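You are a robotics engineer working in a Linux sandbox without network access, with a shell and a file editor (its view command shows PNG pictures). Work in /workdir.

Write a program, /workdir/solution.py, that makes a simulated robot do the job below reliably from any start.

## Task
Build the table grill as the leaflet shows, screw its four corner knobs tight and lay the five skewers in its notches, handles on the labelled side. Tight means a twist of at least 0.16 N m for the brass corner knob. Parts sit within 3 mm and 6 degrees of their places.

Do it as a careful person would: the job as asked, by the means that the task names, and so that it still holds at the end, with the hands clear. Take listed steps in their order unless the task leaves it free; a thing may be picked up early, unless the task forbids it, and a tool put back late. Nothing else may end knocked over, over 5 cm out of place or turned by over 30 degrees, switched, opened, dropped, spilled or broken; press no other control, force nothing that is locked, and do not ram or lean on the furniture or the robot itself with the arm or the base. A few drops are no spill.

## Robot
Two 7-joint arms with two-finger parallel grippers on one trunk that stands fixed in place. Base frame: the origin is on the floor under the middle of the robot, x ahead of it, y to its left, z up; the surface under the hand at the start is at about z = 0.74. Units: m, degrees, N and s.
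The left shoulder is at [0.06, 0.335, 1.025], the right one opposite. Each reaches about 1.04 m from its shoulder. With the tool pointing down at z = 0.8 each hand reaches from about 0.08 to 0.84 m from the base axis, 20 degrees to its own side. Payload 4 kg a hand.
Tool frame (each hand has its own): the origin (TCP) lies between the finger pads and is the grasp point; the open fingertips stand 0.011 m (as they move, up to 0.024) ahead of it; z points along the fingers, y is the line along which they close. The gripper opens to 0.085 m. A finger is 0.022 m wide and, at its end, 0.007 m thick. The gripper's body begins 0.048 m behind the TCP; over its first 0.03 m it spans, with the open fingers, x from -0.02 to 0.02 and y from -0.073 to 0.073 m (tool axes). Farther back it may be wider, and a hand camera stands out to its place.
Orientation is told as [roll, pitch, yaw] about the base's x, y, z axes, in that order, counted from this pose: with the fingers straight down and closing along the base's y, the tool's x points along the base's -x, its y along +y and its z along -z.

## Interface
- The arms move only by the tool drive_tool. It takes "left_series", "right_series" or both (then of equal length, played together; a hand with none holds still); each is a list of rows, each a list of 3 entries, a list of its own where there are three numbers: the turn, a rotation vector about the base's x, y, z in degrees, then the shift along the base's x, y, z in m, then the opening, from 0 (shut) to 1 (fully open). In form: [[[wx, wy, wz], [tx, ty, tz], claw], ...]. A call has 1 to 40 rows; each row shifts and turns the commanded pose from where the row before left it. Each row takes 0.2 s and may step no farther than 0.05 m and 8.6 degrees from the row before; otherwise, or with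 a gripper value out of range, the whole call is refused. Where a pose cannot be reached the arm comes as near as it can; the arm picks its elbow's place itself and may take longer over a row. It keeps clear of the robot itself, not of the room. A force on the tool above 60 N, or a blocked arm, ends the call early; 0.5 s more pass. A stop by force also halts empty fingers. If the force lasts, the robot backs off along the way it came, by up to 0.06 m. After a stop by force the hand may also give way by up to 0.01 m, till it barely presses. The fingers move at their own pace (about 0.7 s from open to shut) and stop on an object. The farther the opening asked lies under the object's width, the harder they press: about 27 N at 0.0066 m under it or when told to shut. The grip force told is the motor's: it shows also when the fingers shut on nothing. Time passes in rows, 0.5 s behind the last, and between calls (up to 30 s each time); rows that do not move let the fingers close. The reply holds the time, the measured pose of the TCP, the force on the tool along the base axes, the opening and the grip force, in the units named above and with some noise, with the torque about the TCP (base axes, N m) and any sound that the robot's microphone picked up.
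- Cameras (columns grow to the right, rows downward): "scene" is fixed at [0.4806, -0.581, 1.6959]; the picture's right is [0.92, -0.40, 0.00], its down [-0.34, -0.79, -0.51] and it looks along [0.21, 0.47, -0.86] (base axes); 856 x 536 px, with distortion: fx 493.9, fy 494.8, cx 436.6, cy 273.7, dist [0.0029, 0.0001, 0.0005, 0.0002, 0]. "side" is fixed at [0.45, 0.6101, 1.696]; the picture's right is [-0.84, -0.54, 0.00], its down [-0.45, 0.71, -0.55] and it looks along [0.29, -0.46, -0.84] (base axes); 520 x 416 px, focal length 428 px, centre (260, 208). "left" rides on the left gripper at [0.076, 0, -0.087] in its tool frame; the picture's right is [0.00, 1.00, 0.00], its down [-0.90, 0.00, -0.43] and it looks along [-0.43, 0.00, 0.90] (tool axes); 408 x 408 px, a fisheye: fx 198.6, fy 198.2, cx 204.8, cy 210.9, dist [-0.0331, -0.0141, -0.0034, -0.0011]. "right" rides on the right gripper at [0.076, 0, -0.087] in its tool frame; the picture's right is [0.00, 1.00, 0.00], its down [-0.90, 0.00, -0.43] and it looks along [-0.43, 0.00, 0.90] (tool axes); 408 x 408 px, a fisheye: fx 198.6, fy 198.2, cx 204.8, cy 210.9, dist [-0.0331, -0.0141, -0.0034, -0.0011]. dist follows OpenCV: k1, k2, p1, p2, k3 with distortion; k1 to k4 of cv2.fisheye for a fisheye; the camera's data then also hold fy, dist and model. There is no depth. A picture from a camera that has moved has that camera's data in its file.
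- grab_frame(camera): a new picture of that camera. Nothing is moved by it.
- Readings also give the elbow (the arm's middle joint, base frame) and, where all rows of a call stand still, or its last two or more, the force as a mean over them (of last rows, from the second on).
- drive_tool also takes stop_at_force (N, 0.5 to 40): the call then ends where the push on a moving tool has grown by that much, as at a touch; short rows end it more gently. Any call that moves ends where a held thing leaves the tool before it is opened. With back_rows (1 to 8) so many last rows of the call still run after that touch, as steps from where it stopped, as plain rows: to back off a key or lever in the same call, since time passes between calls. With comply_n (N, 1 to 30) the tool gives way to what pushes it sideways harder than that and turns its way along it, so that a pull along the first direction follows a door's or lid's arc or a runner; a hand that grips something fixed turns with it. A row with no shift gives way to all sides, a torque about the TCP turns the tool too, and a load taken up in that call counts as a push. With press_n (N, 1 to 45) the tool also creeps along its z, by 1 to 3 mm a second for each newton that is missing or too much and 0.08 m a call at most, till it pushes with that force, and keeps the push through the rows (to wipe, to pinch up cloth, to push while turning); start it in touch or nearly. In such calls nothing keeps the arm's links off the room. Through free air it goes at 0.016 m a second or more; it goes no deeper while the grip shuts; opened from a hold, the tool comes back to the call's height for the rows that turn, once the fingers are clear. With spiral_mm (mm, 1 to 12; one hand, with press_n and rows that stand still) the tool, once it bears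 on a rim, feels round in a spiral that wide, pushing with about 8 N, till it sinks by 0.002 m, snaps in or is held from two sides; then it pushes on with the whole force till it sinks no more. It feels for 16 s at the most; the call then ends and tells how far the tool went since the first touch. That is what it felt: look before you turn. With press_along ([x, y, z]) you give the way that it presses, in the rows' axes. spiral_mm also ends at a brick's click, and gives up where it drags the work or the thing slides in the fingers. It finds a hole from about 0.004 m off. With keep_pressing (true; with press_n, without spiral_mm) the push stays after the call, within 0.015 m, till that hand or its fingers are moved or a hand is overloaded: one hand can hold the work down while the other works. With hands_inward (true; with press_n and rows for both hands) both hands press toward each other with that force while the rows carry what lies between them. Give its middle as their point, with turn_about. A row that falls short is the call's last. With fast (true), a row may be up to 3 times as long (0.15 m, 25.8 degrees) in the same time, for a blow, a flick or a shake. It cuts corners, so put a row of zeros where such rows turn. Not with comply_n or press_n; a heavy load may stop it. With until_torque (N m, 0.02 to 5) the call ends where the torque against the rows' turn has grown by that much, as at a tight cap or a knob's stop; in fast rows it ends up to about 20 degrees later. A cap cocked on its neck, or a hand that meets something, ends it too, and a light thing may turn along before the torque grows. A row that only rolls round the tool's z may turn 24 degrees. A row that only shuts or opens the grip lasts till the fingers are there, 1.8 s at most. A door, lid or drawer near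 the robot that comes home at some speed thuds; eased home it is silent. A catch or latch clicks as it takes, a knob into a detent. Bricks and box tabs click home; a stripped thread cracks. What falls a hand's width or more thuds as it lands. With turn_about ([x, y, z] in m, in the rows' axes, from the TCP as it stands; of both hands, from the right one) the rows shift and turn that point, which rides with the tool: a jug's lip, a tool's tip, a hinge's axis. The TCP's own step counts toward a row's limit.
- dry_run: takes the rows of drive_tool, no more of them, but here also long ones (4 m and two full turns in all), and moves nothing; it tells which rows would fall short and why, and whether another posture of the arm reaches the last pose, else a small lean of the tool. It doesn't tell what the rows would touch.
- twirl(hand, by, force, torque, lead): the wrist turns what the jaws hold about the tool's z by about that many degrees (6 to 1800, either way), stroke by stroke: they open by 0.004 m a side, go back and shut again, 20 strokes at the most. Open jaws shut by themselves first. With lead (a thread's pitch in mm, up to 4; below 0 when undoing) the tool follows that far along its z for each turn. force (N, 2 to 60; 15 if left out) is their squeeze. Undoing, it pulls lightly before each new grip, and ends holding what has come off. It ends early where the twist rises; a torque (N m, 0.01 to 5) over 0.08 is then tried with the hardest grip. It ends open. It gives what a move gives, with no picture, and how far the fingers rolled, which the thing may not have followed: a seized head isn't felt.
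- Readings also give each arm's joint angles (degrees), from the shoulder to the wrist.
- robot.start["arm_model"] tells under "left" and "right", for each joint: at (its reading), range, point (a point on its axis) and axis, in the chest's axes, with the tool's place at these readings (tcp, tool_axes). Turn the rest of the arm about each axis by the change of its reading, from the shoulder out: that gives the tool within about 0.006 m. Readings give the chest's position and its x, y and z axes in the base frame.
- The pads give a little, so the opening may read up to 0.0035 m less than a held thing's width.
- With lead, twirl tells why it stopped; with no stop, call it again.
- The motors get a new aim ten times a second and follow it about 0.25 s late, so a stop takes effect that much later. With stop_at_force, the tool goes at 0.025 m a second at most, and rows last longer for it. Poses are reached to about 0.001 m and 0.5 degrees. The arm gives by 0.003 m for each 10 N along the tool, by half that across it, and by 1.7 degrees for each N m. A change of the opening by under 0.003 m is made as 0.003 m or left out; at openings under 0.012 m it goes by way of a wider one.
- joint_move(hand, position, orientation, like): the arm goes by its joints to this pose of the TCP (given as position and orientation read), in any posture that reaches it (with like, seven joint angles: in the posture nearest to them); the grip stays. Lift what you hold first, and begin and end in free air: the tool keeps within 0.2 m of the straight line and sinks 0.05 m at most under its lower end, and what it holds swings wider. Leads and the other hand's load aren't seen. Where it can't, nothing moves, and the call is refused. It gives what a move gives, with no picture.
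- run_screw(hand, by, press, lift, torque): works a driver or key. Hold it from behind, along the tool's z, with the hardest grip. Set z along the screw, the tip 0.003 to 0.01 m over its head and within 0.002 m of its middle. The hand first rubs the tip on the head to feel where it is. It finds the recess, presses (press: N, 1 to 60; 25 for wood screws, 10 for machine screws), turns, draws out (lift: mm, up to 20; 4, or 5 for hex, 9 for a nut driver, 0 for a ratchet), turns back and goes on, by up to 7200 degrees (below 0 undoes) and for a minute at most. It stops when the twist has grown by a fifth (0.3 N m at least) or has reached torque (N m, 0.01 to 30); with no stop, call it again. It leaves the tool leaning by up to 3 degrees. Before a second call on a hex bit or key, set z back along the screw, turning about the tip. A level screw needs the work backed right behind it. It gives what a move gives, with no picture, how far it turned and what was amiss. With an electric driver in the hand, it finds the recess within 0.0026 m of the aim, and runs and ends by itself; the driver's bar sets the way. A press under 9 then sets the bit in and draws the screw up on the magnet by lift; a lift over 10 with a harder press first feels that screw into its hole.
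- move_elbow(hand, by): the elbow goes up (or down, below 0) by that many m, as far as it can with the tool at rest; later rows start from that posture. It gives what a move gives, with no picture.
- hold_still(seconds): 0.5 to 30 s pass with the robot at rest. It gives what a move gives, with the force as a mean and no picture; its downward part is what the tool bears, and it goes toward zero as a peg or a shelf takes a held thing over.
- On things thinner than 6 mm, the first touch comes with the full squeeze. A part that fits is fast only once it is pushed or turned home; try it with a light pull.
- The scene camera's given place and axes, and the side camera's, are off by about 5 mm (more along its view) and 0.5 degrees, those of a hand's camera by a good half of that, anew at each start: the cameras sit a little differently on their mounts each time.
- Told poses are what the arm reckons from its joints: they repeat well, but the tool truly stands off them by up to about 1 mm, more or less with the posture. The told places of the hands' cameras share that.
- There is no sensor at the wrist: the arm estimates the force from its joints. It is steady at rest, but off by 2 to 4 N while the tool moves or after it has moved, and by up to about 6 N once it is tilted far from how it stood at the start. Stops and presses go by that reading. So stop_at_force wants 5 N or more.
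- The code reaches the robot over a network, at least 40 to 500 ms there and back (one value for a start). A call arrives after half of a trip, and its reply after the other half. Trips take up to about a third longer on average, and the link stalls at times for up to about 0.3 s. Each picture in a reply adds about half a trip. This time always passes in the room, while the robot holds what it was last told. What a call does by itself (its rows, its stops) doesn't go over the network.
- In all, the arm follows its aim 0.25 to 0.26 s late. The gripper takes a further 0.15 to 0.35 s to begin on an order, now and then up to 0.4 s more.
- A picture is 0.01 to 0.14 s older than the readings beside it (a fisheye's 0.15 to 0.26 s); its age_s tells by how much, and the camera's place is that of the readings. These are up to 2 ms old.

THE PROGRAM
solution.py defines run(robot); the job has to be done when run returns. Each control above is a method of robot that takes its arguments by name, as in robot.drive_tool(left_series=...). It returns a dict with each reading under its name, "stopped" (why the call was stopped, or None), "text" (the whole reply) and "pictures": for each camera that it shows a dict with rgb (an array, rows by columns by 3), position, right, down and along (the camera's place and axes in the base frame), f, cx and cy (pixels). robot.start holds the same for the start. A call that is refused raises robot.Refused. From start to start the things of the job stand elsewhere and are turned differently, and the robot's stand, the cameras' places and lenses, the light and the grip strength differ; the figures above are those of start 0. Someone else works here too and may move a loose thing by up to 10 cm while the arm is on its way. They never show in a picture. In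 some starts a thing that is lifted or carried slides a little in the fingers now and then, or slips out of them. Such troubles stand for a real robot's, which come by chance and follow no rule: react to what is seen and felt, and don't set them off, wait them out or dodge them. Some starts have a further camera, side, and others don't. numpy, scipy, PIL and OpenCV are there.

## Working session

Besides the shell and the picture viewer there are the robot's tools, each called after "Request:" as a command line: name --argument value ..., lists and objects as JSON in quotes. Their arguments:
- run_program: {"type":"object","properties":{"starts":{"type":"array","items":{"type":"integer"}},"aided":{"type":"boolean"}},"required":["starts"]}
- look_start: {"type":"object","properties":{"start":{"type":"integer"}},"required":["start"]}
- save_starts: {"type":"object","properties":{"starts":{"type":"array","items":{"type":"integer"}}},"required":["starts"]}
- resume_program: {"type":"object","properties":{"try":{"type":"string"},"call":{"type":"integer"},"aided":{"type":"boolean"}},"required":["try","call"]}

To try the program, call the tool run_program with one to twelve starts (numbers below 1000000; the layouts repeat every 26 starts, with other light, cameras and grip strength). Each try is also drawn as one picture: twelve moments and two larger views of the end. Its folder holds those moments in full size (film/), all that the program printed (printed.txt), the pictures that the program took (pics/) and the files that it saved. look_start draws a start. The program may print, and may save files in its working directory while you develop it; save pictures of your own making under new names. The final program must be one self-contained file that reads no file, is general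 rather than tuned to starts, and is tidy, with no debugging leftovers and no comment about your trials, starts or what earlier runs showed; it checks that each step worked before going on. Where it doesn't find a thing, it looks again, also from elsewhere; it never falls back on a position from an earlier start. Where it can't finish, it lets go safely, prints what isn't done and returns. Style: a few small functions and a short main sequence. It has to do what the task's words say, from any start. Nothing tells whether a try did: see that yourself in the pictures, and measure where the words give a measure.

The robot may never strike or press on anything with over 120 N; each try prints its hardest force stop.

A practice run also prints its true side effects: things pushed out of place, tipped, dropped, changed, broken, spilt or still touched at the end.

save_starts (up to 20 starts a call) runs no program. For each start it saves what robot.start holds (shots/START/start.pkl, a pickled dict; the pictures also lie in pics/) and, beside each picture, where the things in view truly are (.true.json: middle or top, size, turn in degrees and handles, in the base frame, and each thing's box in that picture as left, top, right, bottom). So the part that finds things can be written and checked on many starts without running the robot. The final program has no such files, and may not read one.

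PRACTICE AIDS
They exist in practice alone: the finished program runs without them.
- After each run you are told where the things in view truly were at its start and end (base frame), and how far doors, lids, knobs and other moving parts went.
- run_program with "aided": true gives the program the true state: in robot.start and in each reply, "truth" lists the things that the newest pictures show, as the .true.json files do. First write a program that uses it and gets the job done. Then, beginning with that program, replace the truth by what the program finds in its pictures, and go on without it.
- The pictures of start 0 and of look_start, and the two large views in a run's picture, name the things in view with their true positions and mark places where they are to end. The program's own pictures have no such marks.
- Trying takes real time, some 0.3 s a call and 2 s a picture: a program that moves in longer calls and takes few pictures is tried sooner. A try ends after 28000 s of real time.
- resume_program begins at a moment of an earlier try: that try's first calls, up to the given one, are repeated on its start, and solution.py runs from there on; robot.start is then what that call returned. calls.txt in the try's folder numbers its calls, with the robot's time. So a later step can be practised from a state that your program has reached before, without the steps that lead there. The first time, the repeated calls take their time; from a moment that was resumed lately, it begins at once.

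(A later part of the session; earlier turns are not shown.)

```bash
cd /workdir && cat src/e_shop.py
```

```text
# ---------------------------------------------------------------- keeping track of the table

def all_vantages():
    """Tool poses from which the camera sees the origin, the directions it then looks in, and what each costs."""
    rows = grid((0.18, 0.23, 0.29), range(0, 360, 30), (35, 52, 70), range(0, 360, 30), range(4))
    distance, bearing, dip, spin, aim = rows.T
    sight = turn(Z, bearing) @ turn(Y, 90 + dip)
    offsets = turn([(-14, 0, 0), (-14, 28, 0), (-14, -28, 0), (-35, 0, 0)])[aim.astype(int)]
    tools = Pose(-distance[:, None] * sight[..., 2], sight @ turn(Z, spin) @ offsets) @ MOUNT.inv()
    return tools, sight[..., 2], 8 * distance + 0.25 * (aim > 0) + (angle(tools.z, -Z) / 65) ** 4


VANTAGES, SIGHTS, VANTAGE_COSTS = all_vantages()
# Camera places and facings for the left hand; the right one mirrors them.
SURVEYS = (((0.56, 0.52, 30), (0.80, 0.46, 10), (0.78, 0.20, -15), (0.54, 0.16, -30), (0.52, 0.36, -100)),
           ((0.50, 0.62, -40), (0.72, 0.60, -90), (0.82, 0.32, 70), (0.68, 0.30, 120), (0.62, 0.02, 60), (0.50, 0.22, 20)))
PAN_VIEWS = ((-125, 25, -90), (-70, 35, -80), (-20, 25, -20), (20, 40, 30), (65, 22, 10))


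class Shop:
    """The robot and what it knows of the things on the table."""

    def __init__(self, robot):
        state = dict(robot.start)
        self.arms = [Arm(robot, state, name) for name in ("left", "right")]
        self.things, self.pan, self.bench = [], None, None
        self.pan_home, self.pan_goal = None, None
        self.lost = []       # where things were last seen that are to be looked for
        self.former_tries = collections.Counter()
        self.turned, self.tight = collections.Counter(), set()     # by the knobs' seats
        self.oriented = self.started = self.checked = False
        self.random = np.random.default_rng(1)

    def other(self, arm):
        return self.arms[arm is self.arms[0]]

    def besides(self, *things):
        return [thing for thing in self.things if thing not in things]

    @property
    def grill(self):
        return [thing for thing in self.things if thing is self.pan or thing.seat is not None]

    def loose(self, kind):
        return [thing for thing in self.things if thing.kind is kind and thing.seat is None]

    def occupant(self, seat):
        return next((thing for thing in self.things if thing.seat is seat), None)

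    def forget(self, thing):
        """Notes that a thing has to be looked for."""
        if thing is self.pan:
            self.oriented = False
        elif thing in self.things:
            self.things.remove(thing)
            self.lost.append(thing.middle)
            self.former_tries[thing.kind] = thing.tries

    def obstacles(self, arm):
        return Solids.join([solids_of(self.besides(arm.load)), Solids.of_balls(self.other(arm).body + (0, 0, 0, 0.02))])

    def go(self, arm, target):
        arm.travel(target, self.obstacles(arm))

    def park(self, arm):
        if norm(arm.pose.p - arm.home.p) > 0.02:
            self.go(arm, arm.home)

    def look(self, arm):
        picture = arm.call("grab_frame", camera=arm.name)["pictures"][arm.name]
        keep_picture(self, arm, picture)  #dev
        return View(picture, arm, self.other(arm).body)

    def look_from(self, arm, tool):
        self.go(arm, arm.eased(tool))
        return self.look(arm)

    def go_to_see(self, arm, points, taste, subject=None):
        """Takes the camera to the best free place to see these points from; taste is a cost for each line of sight."""
        tools, now = VANTAGES + points.mean(0), arm.pose
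        cost = VANTAGE_COSTS + arm.strain(tools) + taste + norm(tools.p - now.p) + angle(tools.z, now.z) / 150
        cost += np.abs(arm.posture(tools)[3] - arm.posture(now)[3]) / 200 + 0.2 * self.random.random(len(cost))
        cost += 4 * (angle((tools @ MOUNT).inv() @ points, Z) > 52).mean(1)
        obstacles, fingers, options = self.obstacles(arm), Solids.of_balls(finger_balls(arm.opening)), []
        screens = Solids.join([solids_of(self.besides(subject)), Solids.of_balls(self.other(arm).body)])
        for i in np.argsort(cost)[:800]:
            if not np.isfinite(cost[i]) or sum(option[0] < cost[i] for option in options) >= 3:
                break
            if obstacles.gaps(tools[i], arm.balls).min(initial=1) > 0.03:
                hidden = screens.hide(points, (tools[i] @ MOUNT).p) | fingers.hide(tools[i].inv() @ points, MOUNT.p)
                options.append((cost[i] + 4 * hidden.mean(), i))
        for _, i in sorted(options)[:4]:
            with contextlib.suppress(NoWay):
                return self.go(arm, tools[i])
        raise Trouble(f"no place for the {arm.name} camera")

    def views_of(self, arm, points, count=2, subject=None):
        """Pictures of some points from directions that differ well."""
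        views = []
        for _ in range(count):
            taste = sum(3 * np.exp(-(angle(SIGHTS, points.mean(0) - view.camera.p) / 45) ** 2) for view in views)
            self.go_to_see(arm, points, taste, subject)
            views.append(self.look(arm))
        return views

    def survey(self, stations):
        views = []
        for arm in self.arms:
            self.park(self.other(arm))
            arm.opening = 0
            for x, y, facing in stations:
                tool = hand_down(0 * X, arm.side * facing, 25, arm.side * np.clip(facing, -40, 40))
                views.append(self.look_from(arm, tool + (vec(x, arm.side * y, 1.06) - (tool @ MOUNT).p)))
            if arm.white is None:
                arm.white = table_colour([view for view in views if view.arm is arm])
        return views

    def pan_views(self, arm):
        self.park(self.other(arm))
        views = []
        for facing, lean, toward in PAN_VIEWS:
            tool = hand_down(0 * X, arm.side * facing, lean, arm.side * toward)
            tool += self.pan.pose.p + 0.05 * Z - tool @ MOUNT @ vec(0, -0.035, 0.248)
            views.append(self.look_from(arm, tool + Z * max(TABLE + 0.175 - tool.p[2], 0)))
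        return views

    def find_pan(self):
        """Finds the pan, and by it the cameras' seats on their mounts; gives the views that it has taken."""
        views = []
        for stations in SURVEYS:
            views += self.survey(stations)
            if found := discover(PAN, views, [], level_grid(Pose(TABLE * Z), (0.45, 1), (-0.4, 0.4)), 1):
                break
        else:
            raise Trouble("the pan is not to be seen")
        if self.pan is None:
            self.things, self.pan = found, found[0]
        self.place_pan(found[0].pose)
        poses, others = {}, solids_of(self.besides(self.pan))
        for arm in self.arms[::-1]:
            views += self.pan_views(arm)
            poses[arm] = calibrate(arm, self.pan.pose, [view for view in views if view.arm is arm], others)
        self.place_pan(levelled(Pose(*(np.mean([getattr(p, part) for p in poses.values()], axis=0) for part in "pR"))))
        for arm, pose in poses.items():
            arm.bias = arm.bias + self.pan.pose.p - pose.p
        return views

    def get_bearings(self):
        views = self.find_pan()
        if self.bench is None:
            self.pan_home = self.pan_goal = self.pan.pose
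            self.find_furniture(views)
        self.find_parts(views)
        if any(self.missing(kind) for kind in PARTS):
            self.find_parts(views + self.survey(SURVEYS[1]))
        self.oriented = True

    def find_furniture(self, views):
        starts = Pose(self.pan.pose.p + grid(np.arange(-0.12, 0.13, 0.012), np.arange(-0.12, 0.13, 0.012), [0]))
        self.bench = Thing(BENCH, Evidence(BENCH, views, self.things).climb(starts))
        places = self.bench.pose @ grid(np.arange(0.13, 0.3, 0.015), np.arange(-0.2, 0.21, 0.015), [0])
        starts = Pose.join([Pose(places, turn(Z, yaw)) @ LEAFLET.upright for yaw in (-8, 0, 8)])
        leaflet = Evidence(LEAFLET, views, self.things).focus(places.mean(0) + 0.1 * Z, 8).climb(starts)
        self.things += [self.bench, Thing(LEAFLET, leaflet)]

    def missing(self, kind):
        return len(kind.seats) - sum(thing.kind is kind for thing in self.things)

    def find_parts(self, views, places=None):
        for kind in PARTS:
            if self.missing(kind):
                homes = [self.bench.pose @ home for home in kind.homes if places is None]
                homes += [self.pan.pose @ seat for seat in kind.seats if self.occupant(seat) is None and self.started]
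                area = level_grid(self.bench.pose, (-0.24, 0.4), (-0.61, 0.61)) if places is None else places
                found = discover(kind, views, self.things, area, self.missing(kind), homes)
                for thing in found:
                    thing.tries = self.former_tries[kind]
                    self.things.append(thing)
                    judge(self, thing, 'found')  #dev

    def look_around(self, point, count):
        arm, centre = self.arms[int(point[1] < 0)], vec(*point[:2], TABLE)
        self.park(self.other(arm))
        arm.opening = 0
        return self.views_of(arm, centre + grid((-0.04, 0.04), (-0.04, 0.04), [0.05]), count)

    def search_around(self, point):
        """Looks for missing parts near a point, then all over the table, then round the grill, then from elsewhere."""
        views = self.look_around(point, 3)
        self.find_parts(views, level_grid(Pose((*point[:2], TABLE)), (-0.15, 0.15), (-0.15, 0.15), 0.004))
        corners = self.pan.pose @ grid((-0.09, 0.09), (-0.13, 0.13), [0])
        for more in (lambda: self.survey(SURVEYS[0]), lambda: [view for at in corners for view in self.look_around(at, 2)],
                     lambda: self.survey(SURVEYS[1])):
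            if any(self.missing(kind) for kind in PARTS):
                views += more()
                self.find_parts(views)

    def refine(self, thing, views, scale=0.5):
        """Fits a thing to fresh views, the last of which too has to bear it out."""
        kind, others = thing.kind, self.besides(thing)
        evidence = Evidence(kind, views, others)
        seats = [(pose, -0.03) for pose in (self.pan.pose @ seat for seat in kind.seats) if norm(pose.p - thing.pose.p) < 0.012]
        pose = evidence.sharpened(thing.pose, scale, seats)
        merit, latest = evidence.merit(pose), Evidence(kind, views[-1:], others).merit(pose, 0.4)
        if min(merit - 0.05, latest + 0.2 * len(seats)) < LIKELY:
            note(0, 'gone', thing.kind.name, '%.2f %.2f' % (merit, latest), (thing.pose @ kind.spot * 1000).round())  #dev
            raise Gone(thing)
        afloat = evidence.solids.distances(pose @ kind.edges[:, 0]).min()
        thing.pose = kind.like(pose, thing.pose) + -afloat * (0 < afloat < 0.006) * Z
        judge(self, thing, 'refined %.2f %.2f' % (merit, latest))  #dev

    def inspect(self, arm, thing):
        self.park(self.other(arm))
        return self.views_of(arm, thing.pose @ thing.kind.landmarks, 2, thing)

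    def place_pan(self, pose):
        step = pose @ self.pan.pose.inv()
        for thing in self.grill:
            thing.pose = step @ thing.pose

    def register(self, views):
        """Follows the pan, and sets each view right by where it shows the pan."""
        others = solids_of(self.besides(self.pan))
        pose = fit_edges(PAN, self.pan.pose, views, others, vec(1.5, 1.5, 0.1, 0.02, 0.02, 0.6))
        self.place_pan(levelled(pose))
        for view in views:
            seen = fit_edges(PAN, self.pan.pose, [view], others, vec(0.4, 0.4, 0.4, 0.05, 0.05, 0.1), 0 * WOBBLE)
            view.correction = self.pan.pose @ seen.inv()
        share = edge_share(PAN, self.pan.pose, views, others)
        judge(self, self.pan, 'pan %.2f' % share, 2)  #dev
        if share < (0.4 if len(self.grill) < 4 else 0.15):
            raise Gone(self.pan)

    def see_load(self, arm, views, scale=1.0):
        """Finds how the part sits between the fingers, which leave it free only to slide along their pads."""
        thing, kind, hold, tool = arm.load, arm.load.kind, arm.grasp.hold, views[0].correction @ arm.pose
        evidence = Evidence(kind, views, [other for other in self.besides(thing) if other.kind.colour == kind.colour])
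        evidence.solids = solids_of(self.besides(thing))
        pose = evidence.refit(tool @ hold.inv(), scale * kind.slide, tool_frame(hold.p, -Z, hold.y), 0.2 * WOBBLE)
        slid = hold.twist_to(pose.inv() @ tool)
        thing.pose, arm.hold = pose, pose.inv() @ arm.pose
        arm.grasp = arm.grasp._replace(hold=hold.nudged(slid * IN_PADS))
        note(1, 'slid', slid, '%.2f' % evidence.merit(pose))  #dev
        judge(self, thing, 'held')  #dev
```

```bash
cd /workdir && cat src/c_vision.py
```

```text
# ---------------------------------------------------------------- seeing

class View:
    """A picture of a hand's fisheye, with the layers of evidence that models are fitted to."""

    def __init__(self, picture, arm, others):
        self.rgb, self.arm = picture["rgb"], arm
        axes = np.transpose([picture["right"], picture["down"], picture["along"]])
        self.told = Pose(picture["position"], turn(rotvec(axes)))
        self.focal, self.centre = vec(picture["f"], picture["fy"]), vec(picture["cx"], picture["cy"])
        self.lens = [*picture["dist"][::-1], 1]
        self.size, self.correction, self.cache = len(self.rgb), Pose(), None
        self.open = np.zeros(self.rgb.shape[:2], np.uint8)
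        cv2.circle(self.open, self.centre.astype(int).tolist(), int(0.975 * picture["f"]), 1, -1)
        own = finger_balls(arm.gap)
        self.blank(self.open, self.told @ MOUNT.inv() @ own[:, :3], own[:, 3] * 1.3 + 0.001)
        self.blank(self.open, others[:, :3], others[:, 3] * 1.2)

    @property
    def camera(self):
        return self.correction @ (self.told + self.arm.bias) @ self.arm.eye

    def pixels(self, q):
        """Where points that are given in the camera's frame show."""
        r = np.sqrt(q[..., 0] ** 2 + q[..., 1] ** 2) + 1e-9
        theta = np.minimum(np.arctan2(r, q[..., 2]), 1.5)
        return q[..., :2] * (theta * np.polyval(self.lens, theta * theta) / r)[..., None] * self.focal + self.centre

    def project(self, points):
        return self.pixels(self.camera.inv() @ points)

    def index(self, pixels):
        whole = np.clip(pixels + 0.5, 0, self.size - 1).astype(int)
        return whole[..., 1] * self.size + whole[..., 0]

    def sees(self, points):
        return self.open.take(self.index(self.project(points))) > 0

    def blank(self, layer, centres, radii):
        q = self.camera.inv() @ centres
        for pixel, radius, depth in zip(self.pixels(q), self.focal[0] * radii / norm(q), unit(q)[:, 2]):
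            if depth > 0.1:
                cv2.circle(layer, pixel.round().astype(int).tolist(), int(radius + 1), 0, -1)

    @property
    def layers(self):
        """For each colour how well the pixels have it, then how dark they are and which way their edges run."""
        if self.cache is None:
            rgb = cv2.GaussianBlur(self.rgb / self.arm.white, None, 0.6).astype(np.float32)
            scale = rgb.max(2) + 0.05
            features = np.dstack([(rgb[..., 0] - rgb[..., 1]) / scale, (rgb[..., 1] - rgb[..., 2]) / scale, rgb.mean(2)])
            odds = np.array([(1 + (((features - mean) / spread) ** 2).sum(2) / 8) ** -5 for mean, spread in COLOURS.values()])
            slopes = cv2.Sobel(np.log(rgb + 0.1), -1, 1, 0) + 1j * cv2.Sobel(np.log(rgb + 0.1), -1, 0, 1)
            edge = (slopes ** 2).mean(2) / ((np.abs(slopes) ** 2).mean(2) + 0.08)
            odds /= odds.sum(0)
            stack = [*(1.7 * odds - 0.7), 1.7 * (odds[LAYER["wood"]] + odds[LAYER["handle"]]) - 0.7]
            stack += [0.7 - 1.7 * odds[LAYER["red"]], np.clip(2 - 4 * features[..., 2], -1, 1)]
            stack += [cv2.GaussianBlur(-part, None, 1.0) for part in (edge.real, edge.imag)] + [self.open]
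            self.cache = (np.array(stack) * self.open * 127).astype(np.int8)
        return self.cache

    def unexplained(self, colour, things):
        """The layers, blank where these things may show that colour."""
        free = self.open.copy()
        for thing in things:
            if colour in (thing.kind.colour, *thing.kind.mimics):
                self.blank(free, thing.pose @ thing.kind.cover[:, :3], thing.kind.cover[:, 3])
        return self.layers * free.view(np.int8)

    def patches(self, patches, poses, layers):
        """For each pose and patch: how large it shows, how well it has its colour, and whether it is in the picture."""
        poses = self.camera.inv() @ poses
        q = poses @ (patches[:, :3] * MM)
        at = self.index(self.pixels(q))
        facing = np.maximum(-dot(unit(q), patches[:, 3:6] @ np.swapaxes(poses.R, -1, -2)), 0)
        facing *= dot(q, q).reshape(-1, len(patches)).mean(0) / dot(q, q)
        return facing / 127, layers.take(at + patches[:, 6].astype(int) * self.size ** 2), layers[LAYER["open"]].take(at)

    def agreement(self, kind, poses, layers, screens=None):
        """For each pose, how many square millimetres of the picture speak for it, and the most that could."""
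        def in_sight(points):
            return 1 if screens is None else ~screens.hide(poses @ points, self.camera.p)

        facing, coloured, shown = self.patches(kind.patches, poses, layers)
        facing *= in_sight(kind.patches[:, :3] * MM)
        score, full, seen = dot(facing, coloured), dot(facing, shown), self.camera.inv() @ poses
        if kind.line_width:
            pixels = self.pixels(seen @ kind.line_points)
            way = unit(self.pixels(seen @ (kind.line_points + 1e-4 * kind.line_steps)) - pixels)
            at, length = self.index(pixels), kind.line_width * norm(kind.line_steps) * in_sight(kind.line_points + MM * Z)
            runs = (layers[LAYER["along"]].take(at) * (way[..., 0] ** 2 - way[..., 1] ** 2)
                    + layers[LAYER["askew"]].take(at) * 2 * way[..., 0] * way[..., 1])
            score, full = score + runs @ length / 127, full + 0.6 * layers[LAYER["open"]].take(at) @ length / 127
        return score, full


class Edges:
    """A model's edge points in one view: how a twist moves them across themselves, and the picture's slope there."""
    steps = np.arange(-10, 10.01, 0.25)

    def __init__(self, view, kind, pose, solids):
        points, a, b = np.moveaxis(kind.edges, 1, 0)
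        eye = pose.inv() @ view.camera.p
        faces_a, faces_b = dot(eye - points, a) > 0, dot(eye - points, b) > 0
        keep = view.sees(pose @ points) & ((faces_a != faces_b) | (faces_a & (dot(a, b) < 0.7) & (not kind.outline_only)))
        keep[keep] = ~kind.edge_solids.hide(points[keep], eye)
        keep[keep] = ~solids.hide(pose @ points[keep], view.camera.p)
        points, way = points[keep], unit(np.cross(a, b)[keep])
        pixels = view.project(pose @ points)
        along = unit(view.project(pose @ (points + 1e-4 * way)) - pixels)
        across = along[:, ::-1] * (1, -1)
        lines = pixels[:, None] + self.steps[:, None] * across[:, None]
        image = (view.rgb / view.arm.white) @ kind.channel
        profile = sum(map_coordinates(image, (lines + k * along[:, None]).T[::-1], order=1).T for k in (-1, 0, 1)) / 3
        self.slope = np.pad(np.abs(profile[:, 6:] - profile[:, :-6]), ((0, 0), (3, 3)))
        per_mm = np.stack([dot(view.project(pose @ (points + 1e-5 * e)) - pixels, across) * 100 for e in np.eye(3)], 1)
        self.moves = np.hstack([per_mm, np.cross(points, per_mm) * np.radians(1) / MM])
        self.sway = -twists_about(pose.inv() @ view.camera).T

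    def fit(self, twists):
        """How much slope lies under the edges after each of these twists."""
        every = np.arange(0, len(self.slope), 1 + len(self.slope) // 300)
        at = np.clip((twists @ self.moves[every].T - self.steps[0]) * 4 + 0.5, 0, len(self.steps) - 1).astype(int)
        return np.sqrt(np.minimum(self.slope[every], 0.3))[np.arange(len(every)), at].sum(-1)

    def match(self, twist):
        """For each point, the way to the edge that is nearest after a twist, and how much that edge counts."""
        before, peak, after = self.slope[:, :-2], self.slope[:, 1:-1], self.slope[:, 2:]
        miss = self.steps[1:-1] - (self.moves @ twist)[:, None]
        merit = (peak > after) * (peak >= before) * np.sqrt(peak) * np.exp(-miss ** 2 / 2)
        best = np.arange(len(merit)), merit.argmax(1)
        offset = self.steps[best[1] + 1] + (0.125 * (before - after) / (before + after - 2 * peak - 1e-9))[best].clip(-0.2, 0.2)
        return offset, np.minimum(peak[best] / 0.12, 1) ** 2 * np.maximum(1 - (miss[best] / 1.6) ** 2, 0) ** 2

    def pull(self, twist, wobble):
        """Normal equations for the twist onto the nearest edges, weakened by what the arm's reckoning may be off by."""
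        offset, weight = self.match(twist)
        H, b, A = self.moves.T * weight @ self.moves, self.moves.T @ (weight * offset), self.sway * wobble
        soften = np.linalg.inv(np.eye(6) + H @ A @ A.T)
        return soften @ H, soften @ b


WOBBLE = vec(0.4, 0.4, 0.4, 0.08, 0.08, 0.08)


def consensus(edges, scatter):
    """The twist that puts most edge points on edges, by a search that narrows down on its best trials."""
    random = np.random.default_rng(0)
    best, whiten = np.zeros((1, 6)), np.linalg.inv(scatter)
    for _ in range(8):
        trials = np.vstack([best, best[random.integers(len(best), size=400)] + random.normal(size=(400, len(scatter))) @ scatter])
        merit = sum(e.fit(trials) for e in edges) * (1 - 0.002 * norm(trials @ whiten) ** 2)
        best = trials[np.argsort(-merit)[:12]]
        scatter = (best - best.mean(0)) * 0.2
    return best[0]


def fit_edges(kind, pose, views, solids, spread, wobble=WOBBLE, about=Pose()):
    """The pose near the given one at which the edges match."""
    start, scatter = pose, (spread[:, None] + 0.01) * twists_about(about)
    stiffness = np.linalg.inv(scatter.T @ scatter)
    for scale in (1, 0.3):
        edges = [Edges(view, kind, pose, solids) for view in views]
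        twist = consensus(edges, scatter * scale)
        for _ in range(4):
            H, b = map(sum, zip(*[e.pull(twist, wobble) for e in edges]))
            twist = np.linalg.solve(H + stiffness, b + stiffness @ pose.twist_to(start))
        pose = pose.nudged(twist)
    return pose


def edge_share(kind, pose, views, solids):
    """How many of a model's edge points lie on edges in the pictures; it tends to a middling share where few show."""
    weights = np.concatenate([Edges(view, kind, pose, solids).match(np.zeros(6))[1] for view in views])
    return (weights.sum() + 4) / (len(weights) + 10)


def calibrate(arm, pose, views, solids):
    """Finds how an arm's camera sits on its mount, and gives the pan's pose as that arm reckons it."""
    stiffness = np.diag(vec(9, 9, 0.5, 0.05, 0.05, 3, 3, 3, 3, 0.3, 0.3, 0.3) ** -2)
    for scale in (4, 1.5, 0.5):
        prior = stiffness @ np.concatenate([pose.twist_to(levelled(pose)), arm.eye.twist_to(Pose())])
        edges = [Edges(view, PAN, pose, solids) for view in views]
        links = [np.hstack([np.eye(6), e.sway]) for e in edges]
        twists = [consensus([e], scale * np.diag((1, 1, 1, 0.1, 0.1, 0.25))) for e in edges]
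        for _ in range(4):
            pulls = [e.pull(twist, WOBBLE) for e, twist in zip(edges, twists)]
            H, b = sum(A.T @ p[0] @ A for A, p in zip(links, pulls)), sum(A.T @ p[1] for A, p in zip(links, pulls))
            change = np.linalg.solve(H + stiffness, b + prior)
            twists = [A @ change for A in links]
        pose, arm.eye = pose.nudged(change[:6]), arm.eye.nudged(change[6:])
    return pose


def levelled(pose):
    return Pose((*pose.p[:2], TABLE), turn(Z, np.degrees(np.arctan2(pose.x[1], pose.x[0]))))


def table_colour(views):
    points = grid(np.arange(0.55, 1, 0.02), np.arange(-0.5, 0.5, 0.02), [TABLE])
    rgb = np.vstack([v.rgb.reshape(-1, 3)[v.index(v.project(points[v.sees(points)]))] for v in views]) + 1.0
    tint = np.log(rgb / rgb.mean(1, keepdims=True))
    return np.median(rgb[norm(tint - np.median(tint, axis=0)) < 0.06], axis=0)


LIKELY, SURE = 0.5, 0.85     # merits


class Evidence:
    """Some views in which one kind of thing is looked for, leaving out what other things account for."""

    def __init__(self, kind, views, others):
        self.kind, self.views, self.solids = kind, views, solids_of(others)
        self.layers = {view: view.unexplained(kind.colour, others) for view in views}
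        self.rivals = solids_of([thing for thing in others if thing.kind is kind])

    def focus(self, point, count=5):
        """Keeps to the nearest of the views that show a point."""
        points = point + np.vstack([np.eye(2, 3), -np.eye(2, 3)]) * self.kind.spot_size * MM / 2
        hidden = {v: (~v.sees(points) | self.solids.hide(points, v.camera.p)).mean() for v in self.layers}
        ranked = sorted(hidden, key=lambda v: norm(v.camera.p - point) + hidden[v] / 2)
        self.views = ([v for v in ranked if hidden[v] < 0.7] or ranked)[:count]
        return self

    def tally(self, poses, screens=None):
        return map(sum, zip(*[view.agreement(self.kind, poses, self.layers[view], screens) for view in self.views]))

    def scores(self, poses):
        score, full = self.tally(poses)
        height = (poses @ self.kind.corners)[..., 2].min(-1) - TABLE
        unlikely = 30 * np.maximum(-height, 0) + 8 * np.clip(height, 0, 0.003) + np.clip(height, 0, 0.08)
        return score - self.kind.loose * unlikely * full

    def share(self, pose, unseen=0.0):
        """How much of what could speak for a pose does so; it tends to a given value where little is to be seen."""
        (score, full), vague = self.tally(pose, self.solids), 0.1 * len(self.views) * self.kind.mean_size
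        return (score + unseen * vague) / (full + vague)

    def merit(self, pose, unseen=0.0):
        """How well edges and colours bear out a pose: about 1 for a thing that is there, under a half for none."""
        if self.kind is PAN:
            return 2 * self.share(pose)
        return edge_share(self.kind, pose, self.views, self.solids) + 0.5 * self.share(pose, unseen)

    def credit(self, pose):
        """The merit of a pose, less what speaks against it: floating in the air, or having the place of another."""
        if self.rivals.distances(pose @ self.kind.spot).min() < 0:
            return 0.0
        gap = 0 if self.kind is PAN else self.solids.gaps(pose, self.kind.hull).min(initial=1)
        return self.focus(pose @ self.kind.spot).merit(pose) - 30 * max(gap - 0.006, 0)

    def best_twin(self, pose):
        """Of the poses that have one outline, the one that bears the marks in their places and rests on something."""
        kind, merits = self.kind, []
        if len(kind.twins) == 1:
            return pose
        for twin in pose @ kind.twins:
            points, solids = twin @ (kind.marks[:, :3] * MM), Solids.join([self.solids, kind.edge_solids.at(twin)])
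            merit = 0
            for view in self.views:
                facing, coloured, _ = view.patches(kind.marks, twin, view.layers)
                merit += (facing * coloured) @ ~solids.hide(points, view.camera.p) / norm(kind.marks[:, 3:6]).sum()
            gap = self.solids.distances(points).min()
            hovers = np.clip(gap, 0.003, 0.013) * (kind is END_WALL and abs(twin.z[2]) < 0.95)
            merits.append(merit + 100 * min(gap + 0.004, 0) - 40 * hovers + 0.1 * twin.z[2])
        return pose @ kind.twins[np.argmax(merits)]

    def refit(self, expected, spread, about, wobble=WOBBLE, others=()):
        """The best of the fits that begin at an expected pose, at where the colours lead from it, and at others."""
        starts = [(expected, 0), (self.climb(expected[None], spread, about=about), 0.04), *others]
        fits = [fit_edges(self.kind, start, self.views, self.solids, spread + 0.3 * (spread > 0), wobble, about) for start, _ in starts]
        merits = [self.merit(fit) - handicap for fit, (_, handicap) in zip(fits, starts)]
        if others: note(2, 'merits', self.kind.name, np.argmax(merits), ' '.join('%.2f' % m for m in merits[:4] + [max(merits)]))  #dev
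        return fits[np.argmax(merits)]

    def sharpened(self, pose, scale=0.5, guesses=()):
        """A roughly known pose made precise, and turned the right way round."""
        kind = self.kind
        return self.best_twin(self.refit(pose, scale * kind.spread, Pose(kind.spot), others=[*kind.lookalikes(pose), *guesses]))

    def trial(self, starts, spread=None, rounds=16):
        """A pose that the colours lead to from some starts, set right by the edges."""
        kind, pose = self.kind, self.climb(starts, spread, rounds)
        return pose if kind is PAN else fit_edges(kind, pose, self.views, self.solids, kind.spread / 2, about=Pose(kind.spot))

    def blobs(self, places, count):
        """The free points of a level grid, at the kind's heights, where most views show its colour."""
        kind, step = self.kind, norm(places[0, 1] - places[0, 0])
        points = np.array([places + Z * height * MM for height in kind.heights])
        votes = voters = 0
        for view, layers in self.layers.items():
            at, weight = view.index(view.project(points)), (0.35 / norm(points - view.camera.p)) ** 3
            votes, voters = votes + weight * layers[LAYER[kind.colour]].take(at), voters + weight * layers[LAYER["open"]].take(at)
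        share = np.array([cv2.GaussianBlur(level, None, kind.spot_size * MM / step / 3) for level in votes / (voters + 127)])
        found = []
        while len(found) < count and share.max() > -0.3:
            point = points.reshape(-1, 3)[share.argmax()]
            share[norm((points - point)[..., :2]) < 0.012 + kind.spot_size * MM / 2] = -1
            if self.solids.distances(point).min(initial=0) > -0.01:
                found.append(point)
        return found

    def climb(self, starts, spread=None, rounds=16, about=None):
        """A random search from the best of some starts, by twists along the axes of a frame on the thing."""
        random, about = np.random.default_rng(0), Pose(self.kind.spot) if about is None else about
        poses, scores = starts, self.scores(starts)
        for i in range(rounds):
            best = poses[np.argsort(-scores)[:max(1, 8 - i)]] @ about
            twists = random.normal(size=(len(best), 160 // len(best), 6)) * 0.85 ** i
            twists *= (random.random(twists.shape) < 0.6) * (np.arange(twists.shape[1]) > 0)[:, None]
            trials = best[:, None].nudged(twists * (self.kind.spread if spread is None else spread)) @ about.inv()
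            scores = self.scores(trials)
            poses, scores = trials[np.arange(len(best)), scores.argmax(1)], scores.max(1)
        return poses[0]

    def search(self, blob):
        """The best pose of the kind around a blob."""
        kind = self.kind
        self.focus(blob)
        turns = Pose.join([spun(Z, kind.yaws) @ tilt for tilt in kind.tilts])
        shifts = [0 * X] if kind.spot_size < 30 else grid((-0.02, 0, 0.02), (-0.02, 0, 0.02), [0])
        return self.trial(Pose.join([turns @ Pose(-kind.spot) + blob + shift for shift in shifts]))


class Thing:
    def __init__(self, kind, pose):
        self.kind, self.pose = kind, pose
        self.seat = None     # the place in the grill that it has taken
        self.tries = 0       # how often it has been gone for

    @property
    def middle(self):
        return self.pose @ self.kind.spot

    @property
    def solids(self):
        return self.kind.solids.at(self.pose)


def solids_of(things):
    return Solids.join([Solids(Pose([-Z]), np.zeros((1, 3)))] + [thing.solids for thing in things])


def level_grid(frame, xs, ys, step=0.005):
    xs, ys = np.arange(*xs, step), np.arange(*ys, step)
    return (frame @ grid(xs, ys, [0])).reshape(len(xs), len(ys), 3)


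def discover(kind, views, known, places, count, guesses=()):
    """Up to so many new things of a kind, the clearest first; guesses are poses that are tried before all others."""
    evidence, found, tried = Evidence(kind, views, known), [], []
    trials = [evidence.focus(pose @ kind.spot).trial(pose[None], 0.2 * kind.spread, 8) for pose in guesses]
    while len(found) < count:
        credits = [evidence.credit(pose) for pose in trials]
        if max(credits, default=0) < SURE:
            blobs = [b for b in evidence.blobs(places, count - len(found) + 2) if all(norm(b - old) > 0.01 for old in tried)]
            tried, trials = tried + blobs, trials + [evidence.search(blob) for blob in blobs]
            credits = [evidence.credit(pose) for pose in trials]
        note(2, kind.name, ' '.join('%.2f' % c for c in np.sort(credits)[::-1][:7]))  #dev
        if max(credits, default=0) < LIKELY:
            break
        best = trials.pop(np.argmax(credits))
        found.append(Thing(kind, best if kind is PAN else evidence.focus(best @ kind.spot).sharpened(best)))
        evidence = Evidence(kind, views, known + found)
    return found
```

```bash
cd /workdir && cat src/d_arms.py src/f_plan.py
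```

```text
# ---------------------------------------------------------------- the arms

UPPER_ARM, FOREARM, WRIST = 0.4208, 0.3143, 0.3094
REACH = 0.728
CLEAR_HEIGHT = TABLE + 0.18


def hand_down(p, facing, lean=0.0, toward=0.0):
    """The fingers down but for a lean toward one compass direction, with the camera on the side of another."""
    return Pose(p, turn(turn(Z, toward) @ -Y, lean) @ turn(Z, facing) @ turn(X, 180))


class Arm:
    def __init__(self, robot, state, name):
        self.robot, self.state, self.name = robot, state, name
        self.side = 1 if name == "left" else -1
        self.shoulder = state["chest position"] + vec(0.06, 0.335 * self.side, 0)
        self.home = hand_down((0.46, 0.51 * self.side, 1.0), 0)
        self.opening = min(self.gap, OPEN)
        self.eye, self.bias, self.white = Pose(), 0 * X, None
        self.load, self.grasp, self.plan = None, None, None
        self.hold = None     # the tool's pose, as the arm reckons it, in the load's frame

    def read(self, key):
        return self.state[f"{self.name}_{key}"]

    @property
    def pose(self):
        R = Rotation.from_euler("xyz", self.read("orientation"), degrees=True).as_matrix()
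        return Pose(self.read("position") + self.bias, R @ turn(Y, 180))

    @property
    def gap(self):
        return float(self.read("finger_gap"))

    @property
    def balls(self):
        """The hand with what it holds, in the tool frame."""
        balls = hand_balls(round(self.gap, 3))
        if self.load is None:
            return balls
        hull = self.load.kind.hull
        return np.vstack([balls, np.c_[self.hold.inv() @ hull[:, :3], hull[:, 3]]])

    @property
    def body(self):
        """Balls that fill the hand and the arm where they are now."""
        balls, pose, elbow = hand_balls(round(self.gap, 3)), self.pose, self.read("elbow")
        links = np.vstack([np.linspace(pose.back(WRIST).p, elbow, 7), np.linspace(elbow, self.shoulder, 8)])
        return np.vstack([np.c_[pose @ balls[:, :3], balls[:, 3]], np.c_[links, np.full(15, 0.065)]])

    def posture(self, poses):
        """For tool poses, with the elbow up and a little out: the reach to the wrist, and in degrees the wrist's bend,
        the forearm's roll, the hand's whole twist against the elbow's hinge and the upper arm's stoop."""
        way = poses.back(WRIST).p - self.shoulder
        reach, way = norm(way), unit(way)
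        hinge, length = unit(np.cross(Z + 0.2 * self.side * Y, way)), np.clip(reach, 0.2, 0.734)[..., None]
        ahead = (UPPER_ARM ** 2 - FOREARM ** 2 + length ** 2) / (2 * length)
        forearm = unit((length - ahead) * way - np.sqrt(UPPER_ARM ** 2 - ahead ** 2) * np.cross(way, hinge))
        roll = np.degrees(np.arctan2(dot(hinge, poses.z), dot(np.cross(hinge, forearm), poses.z)))
        hinge = hinge - (forearm + poses.z) * (dot(hinge, poses.z) / (1 + dot(forearm, poses.z)))[..., None]
        twist = np.degrees(np.arctan2(-dot(hinge, poses.x), -dot(hinge, poses.y)))
        return reach, angle(forearm, poses.z), roll, twist, angle(way, Z) - np.degrees(np.arccos(ahead[..., 0] / UPPER_ARM))

    def cramp(self, poses):
        """By how many degrees tool poses take the wrist or the shoulder too near to where they stop or flip over."""
        _, bend, _, _, stoop = self.posture(poses)
        return np.max([bend - 106, 20 - bend, 8 - stoop], axis=0)

    def strain(self, poses):
        """How awkward tool poses are for this arm; endless where it can't take them."""
        (reach, _, roll, twist, _), cramp = self.posture(poses), self.cramp(poses)
        wrist, spin = poses.back(WRIST).p, np.abs(twist) + 0.6 * np.abs(roll)
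        able = (reach < REACH) & (reach > 0.33) & (cramp < 0) & (spin < 155)
        able &= (wrist[..., 0] > 0.25) & (wrist[..., 1] * self.side > -0.26) & (wrist[..., 2] > TABLE + 0.1)
        cost = 2 * np.exp((reach - REACH) / 0.012) + 1.5 * np.exp(cramp / 8) + 1.5 * np.exp((spin - 155) / 15)
        return np.where(able, cost + np.clip((np.abs(roll) - 75) / 8, 0, 3), np.inf)

    def eased(self, pose):
        """A pose drawn in toward the shoulder as far as it takes to make it an easy one."""
        pulls = np.linspace(0, 0.2, 21)
        poses = pose + pulls[:, None] * unit((self.shoulder - pose.back(WRIST).p) * (1, 1, 0))
        return poses[(self.strain(poses) + 30 * pulls).argmin()]

    def between(self, start, end, t, twist):
        """Poses on the way from one with that twist: the wrist goes straight, and the hand turns the way it is free to."""
        tilt = unit(np.cross(start.z, end.z)) * angle(start.z, end.z)
        roll = rotvec((turn(tilt) @ start.R).T @ end.R)[2]
        roll += 360 * np.round((self.posture(end)[3] - twist - roll) / 360)
        R = turn(tilt, t) @ start.R @ turn(Z, t * roll)
        return Pose(start.back(WRIST).p + t[:, None] * (end.back(WRIST).p - start.back(WRIST).p), R).back(-WRIST)

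    def path(self, targets, step=0.048, spin=8.4):
        joints = self.read("joint angles")
        chain, twist, t = [self.pose[None]], self.side * (joints[4] + joints[6]), np.linspace(0, 1, 81)
        for target in targets:
            poses = self.between(chain[-1][-1], target, t, twist)
            steps, reach = poses[:-1].twist_to(poses[1:]), self.posture(poses)[0]
            elbow = np.sqrt(np.maximum(UPPER_ARM + FOREARM - reach, 0)) / 0.06
            need = np.max([norm(steps[:, :3]) * MM / step, norm(steps[:, 3:]) / spin, np.abs(np.diff(elbow))], axis=0)
            gone = np.cumsum(np.r_[0, need + 1e-6])
            ticks = np.interp(np.linspace(0, gone[-1], int(gone[-1]) + 2), gone, t)
            chain.append(self.between(chain[-1][-1], target, ticks[1:], twist))
            twist = self.posture(target)[3]
        return Pose.join(chain)

    def rows(self, path, rest=0):
        claw = min(self.opening / OPEN, 1.0)
        steps = [[rotvec(b.R @ a.R.T).tolist(), (b.p - a.p).tolist(), claw] for a, b in zip(path[:-1], path[1:])]
        return steps + [[[0, 0, 0], [0, 0, 0], claw]] * rest

    def call(self, control, **arguments):
        try:
            reply = getattr(self.robot, control)(**arguments)
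        except self.robot.Refused as refusal:
            raise Trouble(f"{control} was refused: {refusal}")
        self.state.update(reply)
        if reply.get('heard'): note(1, 'heard', reply['heard'], control)  #dev
        return reply

    def drive(self, rows, **options):
        """Tells whether a touch or a twist, if one was asked for, ended the rows early."""
        for i in range(0, len(rows), 40):
            reply = self.call("drive_tool", **{f"{self.name}_series": rows[i:i + 40]}, **options)
            stopped = reply["stopped"]
            if self.load is not None and self.opening == 0 and ("left the tool" in str(stopped) or self.gap < 0.4 * self.grasp.width):
                self.load.pose = self.pose @ self.hold.inv()
                thing, self.load = self.load, None
                raise Slip(thing)
            if "force" in str(stopped) and not options:
                raise Trouble(f"the {self.name} hand struck something: {stopped}")
            if "out of reach" in reply["text"] or (stopped and not options):
                note(0, 'stuck', self.name, stopped, self.read('position'), self.read('orientation'), self.read('joint angles'), self.read('force'), reply['text'][:500].replace('\n', ' '))  #dev
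                raise Stuck(f"the {self.name} arm stopped short: {stopped or 'out of reach'}")
            if stopped:
                return True
        return False

    def move(self, *targets, step=0.048, spin=8.4, rest=0, **options):
        return self.drive(self.rows(self.path(targets, step, spin), rest), **options)

    def settle(self, target):
        """Comes to rest at a pose close by, taking out what the arm falls short of it."""
        for _ in range(3):
            self.move(target, step=0.01, spin=3, rest=1)
            if norm(self.pose.twist_to(target) * (1, 1, 1, 2, 2, 2)) < 0.4:
                return

    def open_to(self, opening):
        self.opening = opening
        self.drive(self.rows(self.pose[None], 1))

    def raised(self, pose, height=CLEAR_HEIGHT):
        balls = self.balls
        return self.eased(pose + Z * max(height - ((pose @ balls[:, :3])[:, 2] - balls[:, 3]).min(), 0))

    def detours(self, target):
        """Lists of poses by way of which a target may be reached: the plain ones, then some drawn by lot."""
        start, random = self.pose, np.random.default_rng(0)
        up, down, direct = self.raised(start), self.raised(target), self.path([target], 0.02, 2)
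        middle = direct[len(direct) // 2]
        hub = Pose((min(middle.p[0], 0.55), *middle.p[1:]), turn(np.cross(middle.z, -Z), 50) @ middle.R)
        yield from ([], [up], [down], [up, down], [up, self.raised(hub, CLEAR_HEIGHT + 0.05), down])
        for i in range(24):
            out, into = (end.back(random.choice((0, 0.05))) + random.uniform(0, 0.12) * Z for end in (start, target))
            height = CLEAR_HEIGHT + random.uniform(0, 0.08)
            high = (out, hub + random.normal(0, 0.06, 3), into) if i % 2 else (out, into)
            yield [out, *(self.raised(pose, height) for pose in high), into]

    def route(self, target, solids):
        """The first way to a pose that keeps well clear of these solids and of the joints' ends, else the clearest."""
        ways = []
        for vias in self.detours(target):
            poses = self.path(vias + [target], 0.02, 8)
            reach, cramp = self.posture(poses)[0], self.cramp(poses)
            gaps, gone = solids.clearance(poses, self.balls), np.cumsum(norm(np.diff(poses.p, axis=0, prepend=poses.p[:1])))
            wanted = np.minimum(np.minimum(gaps[0] + 0.15 * gone, gaps[-1] + 0.15 * (gone[-1] - gone)), 0.03)
            if gaps.min() > min(0.004, gaps[0] - 0.001, gaps[-1] - 0.001) and reach.max() < max(reach[0], reach[-1], REACH) + 0.002:
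                ways.append(((gaps - wanted).min() - 0.02 * (cramp.max() > max(cramp[0], 0) + 6), vias))
                if ways[-1][0] > -0.003 - 0.001 * len(ways):
                    break
        if not ways:
            raise NoWay(f"no clear way for the {self.name} arm")
        slack, vias = max(ways, key=lambda way: way[0])
        note(2, 'travel', self.name, len(ways), len(vias), '%.3f' % slack)  #dev
        return [via for via in vias for _ in range(2)] + [target]

    def travel(self, target, solids):
        """Goes to a pose; where the arm sticks it tries more slowly, and at last from a fresh posture."""
        for attempt, pace in enumerate((1, 0.5, 0.6)):
            joints, roll = self.read("joint angles"), self.posture(self.pose)[2]
            try:
                if attempt == 2 or joints[1] < -15 or (joints[5] < -15 and abs(roll) < 90):
                    self.unwind(solids)
                self.move(*self.route(target, solids), step=0.048 * pace, spin=8.4 * pace, rest=1)
                return self.lift_elbow()
            except Stuck:
                if attempt == 2 or norm(self.read("force")) > 15:
                    raise

    def reckon(self, joints):
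        """The tool's poses for rows of joint angles."""
        model, pose = self.state["arm_model"][self.name], Pose(self.state["chest position"], np.transpose(self.state["chest axes"]))
        for point, axis, changes in zip(model["point"], model["axis"], (joints - model["at"]).T):
            pose = pose @ spun(axis, changes, point)
        return pose @ Pose(model["tcp"], np.transpose(model["tool_axes"]))

    def unwind(self, solids):
        """Goes up and then by its joints to an easy posture, in short stages and in the order that keeps clearest."""
        with contextlib.suppress(Trouble):
            self.move(*self.route(self.raised(self.pose, CLEAR_HEIGHT + 0.05), solids), rest=1)
        start, easy = vec(*self.read("joint angles")), vec(-15, 25, 0, 80, 0, 70, 0)
        halfways = start + (easy - start) * np.repeat(grid(*[(0.5, 0, 1)] * 3), (1, 3, 3), axis=1)
        ways = [np.vstack([np.linspace(start, halfway, 16), np.linspace(halfway, easy, 16)]) for halfway in halfways]
        way = max(ways, key=lambda way: solids.clearance(self.reckon(way), self.balls).clip(-1, 0.05).sum())
        note(0, 'unwind', self.name, start, way[16], solids.clearance(self.reckon(way), self.balls).min())  #dev
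        for joints, pose in zip(way[3::4], self.reckon(way[3::4])):
            orientation = Rotation.from_matrix(pose.R @ turn(Y, 180)).as_euler("xyz", degrees=True)
            self.call("joint_move", hand=self.name, position=pose.p.tolist(), orientation=orientation.tolist(), like=joints.tolist())

    def lift_elbow(self):
        way = unit(self.pose.back(WRIST).p - self.shoulder)
        if angle(np.cross(way, self.read("elbow") - self.shoulder), np.cross(way, Z + 0.2 * self.side * Y)) > 50:
            note(1, 'elbow', self.name, self.read("elbow"))  #dev
            self.call("move_elbow", hand=self.name, by=0.25)


# ---------------------------------------------------------------- planning

Plan = collections.namedtuple("Plan", "cost thing arm grasp start end final")
EASY = 7         # the effort up to which no other way is looked for
HOPELESS = 30    # the effort that stands for not yet knowing how to go on


def efforts(arm, kind, pose, solids, picking, allowed=True, lift=0.03):
    """For each grasp, the least effort of taking a part from a pose or bringing it there, and the like pose that has it."""
    poses = pose @ kind.same
    tools = poses[:, None] @ (kind.picks if picking else kind.holds)
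    cost = np.where(allowed, np.maximum(arm.strain(tools), arm.strain(tools + lift * Z)), np.inf)
    for i, g in np.argwhere(np.isfinite(cost)):
        grasp = kind.grasps[g]
        gaps = solids.gaps(tools[i, g], hand_balls(grasp.opening if picking else grasp.width + RELEASE))
        cost[i, g] += 4 * np.exp(-gaps / 0.003).sum() + grasp.cost / 2 if gaps.min(initial=1) > 0 else np.inf
    return cost.min(0), poses[cost.argmin(0)]


def fewest(costs, count=12):
    return np.isfinite(costs) & (costs <= np.sort(costs)[:count].max())


def free_rests(shop, thing):
    """Poses in which a thing could be put down, clear of the others and well clear of where the pan is or will be."""
    kind = thing.kind
    clutter = Solids.join([solids_of(shop.besides(shop.bench, thing)), shop.bench.solids[1:]])
    pans = Solids.join([PAN.solids.at(pose) for pose in (shop.pan.pose, shop.pan_home, shop.pan_goal)])
    for _ in range(10000):
        pose = shop.bench.pose @ kind.rest(shop.random)
        if clutter.gaps(pose, kind.hull).min(initial=1) > 0.015 and pans.gaps(pose, kind.hull).min(initial=1) > 0.06:
            yield pose


class Moves:
    """The ways of getting a thing to a goal; the more often it has failed, the more the choice is left to chance."""

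    def __init__(self, shop, thing, goal):
        self.shop, self.thing, self.solids = shop, thing, solids_of(shop.besides(thing))
        kind, self.take = thing.kind, {}
        self.bring = {arm: efforts(arm, kind, goal, self.solids, False, kind.firm, kind.hover) for arm in shop.arms}
        for arm in shop.arms:
            cost, poses = efforts(arm, kind, thing.pose, self.solids, True)
            self.take[arm] = cost + np.clip(thing.tries - 1, 0, 4) * shop.random.random(len(cost)), poses
        self.ease = min(cost.min() for cost, _ in self.take.values())
        self.direct = min((self.plan(arm, self.bring[arm], True) for arm in shop.arms), key=lambda plan: plan.cost)

    def plan(self, arm, bringing, final, extra=0):
        total = self.take[arm][0] + bringing[0] + extra
        g = total.argmin()
        return Plan(total[g], self.thing, arm, self.thing.kind.grasps[g], self.take[arm][1][g], bringing[1][g], final)

    def by_rest(self, best):
        """The best plan that puts it down where it is easier to take on from, if that is better than a given one."""
        shop, kind = self.shop, self.thing.kind
        enough = 40 + 120 // len(kind.same)
        for count, rest in enumerate(free_rests(shop, self.thing) if np.isfinite(self.ease) else ()):
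            if count > enough * (1 if best.cost < HOPELESS else 6):
                break
            onward = min((efforts(arm, kind, rest, self.solids, True, fewest(cost, 24))[0] + cost).min() for arm, (cost, _) in self.bring.items())
            onward = 2 + min(onward, HOPELESS + angle(rest.z, Z) / 10)
            for arm in shop.arms if onward + self.ease < best.cost else ():
                bringing = efforts(arm, kind, rest, self.solids, False, fewest(self.take[arm][0], 24))
                best = min(best, self.plan(arm, bringing, False, onward), key=lambda plan: plan.cost)
        return best


def plan_move(shop, things, goal, aside=False):
    """The easiest move of one of these things to a goal, or else aside to where it can be taken there from."""
    moves = min((Moves(shop, thing, goal) for thing in things), key=lambda moves: min(
        moves.direct.cost, EASY + 3 + moves.ease) + moves.thing.tries + 8 * norm(moves.thing.middle - shop.pan.pose.p))
    best = moves.direct._replace(cost=np.inf) if aside else moves.direct
    if best.cost > EASY:
        best = moves.by_rest(best)
    if not np.isfinite(best.cost):
        moves.thing.tries += 1
        raise OutOfReach(moves.thing)
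    note(0, 'plan', best.thing.kind.name, best.arm.name, '%.1f' % best.cost, best.final, (best.thing.middle * 1000).round(), 'lean %.0f slant %.0f' % (angle(best.grasp.hold.z, -Z), angle(best.grasp.pick.z, best.grasp.hold.z)), '' if best.final else (best.end.p * 1000).round())  #dev
    return best


def solids_with_pan_at(shop, pose, *left_out):
    grill = solids_of(shop.grill).at(pose @ shop.pan.pose.inv())
    return Solids.join([grill, solids_of(shop.besides(*shop.grill, *left_out))])


def least_effort(shop, thing, solids, allowed=True):
    """Of taking a thing."""
    return min(efforts(arm, thing.kind, thing.pose, solids, True, allowed)[0].min() for arm in shop.arms)


def plan_room(shop, thing):
    """The effort of taking a thing, and where the pan is for that; it may give way while its posts are free."""
    options = [(least_effort(shop, thing, solids_of(shop.besides(thing))), shop.pan.pose)]
    for size, way in itertools.product((0.015, 0.03), (X, -X, Y, -Y)) if options[0][0] > 2 * EASY and len(shop.grill) < 6 else ():
        pose = shop.pan.pose + size * way
        if not blockers(shop, pose):
            options.append((EASY + least_effort(shop, thing, solids_with_pan_at(shop, pose, thing)), pose))
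    return min(options, key=lambda option: option[0])


def shut_in(shop, kind):
    """The parts whose turn comes after this kind's and that can be taken now, but hardly once the grill has grown."""
    for index in range(max(PARTS.index(kind) + 1, PARTS.index(END_WALL)), len(PARTS)):
        built = [Thing(PAN, shop.pan_home)] + [Thing(k, shop.pan_home @ seat) for k in PARTS[:index + 1] for seat in k.seats]
        for thing in shop.loose(PARTS[index]):
            if thing.tries < 3 and solids_of(built).gaps(thing.pose, thing.kind.hull).min(initial=1) < 0.1:
                left = [other for other in shop.besides(thing, *shop.grill) if other.kind not in PARTS[:index]]
                then = least_effort(shop, thing, solids_of(left + built), thing.kind.firm)
                note(2, 'shut in?', thing.kind.name, '%.1f' % then)  #dev
                if then > EASY and then > plan_room(shop, thing)[0] + 2:
                    yield thing


def crowding(shop, things):
    """The loose parts close by these things, if none of these can be taken as it is."""
    if all(np.isinf(least_effort(shop, thing, solids_of(shop.besides(thing)))) for thing in things):
        for other in shop.besides(*things, *shop.grill):
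            if other.kind in PARTS and other.tries < 3 and solids_of(things).gaps(other.pose, other.kind.hull).min(initial=1) < 0.04:
                yield other


def blockers(shop, goal):
    """The things that the pan would meet if it were slid to a goal."""
    start = shop.pan.pose
    way, low = start.nudged(np.c_[np.linspace(0, 1, 6)] * start.twist_to(goal)), PAN.hull[PAN.hull[:, 2] < 0.08]
    return [thing for thing in shop.besides(*shop.grill) if thing.solids.bar(way, low, 0.006)]


def plan_slide(shop, kind, seat):
    """Where the pan has to be for a seat to be within easy reach; for the smaller parts, that is where it stood."""
    if kind not in (GRATE, LONG_WALL):
        return shop.pan_home if kind is END_WALL and len(shop.grill) < 6 else shop.pan.pose

    def effort(twist):
        goal = shop.pan.pose.nudged(twist)
        in_the_way = blockers(shop, goal) if any(twist) else []
        if any(thing.kind not in PARTS or thing.kind is LONG_WALL for thing in in_the_way):
            return np.inf
        solids = solids_with_pan_at(shop, goal, *in_the_way, *shop.loose(kind))
        least = min(efforts(arm, kind, goal @ seat, solids, False, kind.firm, kind.hover)[0].min() for arm in shop.arms)
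        return least + norm(twist[:3]) / 40 + abs(twist[5]) / 12 + 3 * len(in_the_way)

    twists = sorted(grid((0, -15, -30, -60, -90), [0], [0], [0], [0], range(-20, 21, 5)), key=norm)
    best = twists[0] if effort(twists[0]) < 5 else min(twists, key=effort)
    if any(best): note(0, 'slide', best, effort(best))  #dev
    return shop.pan.pose.nudged(best)
```

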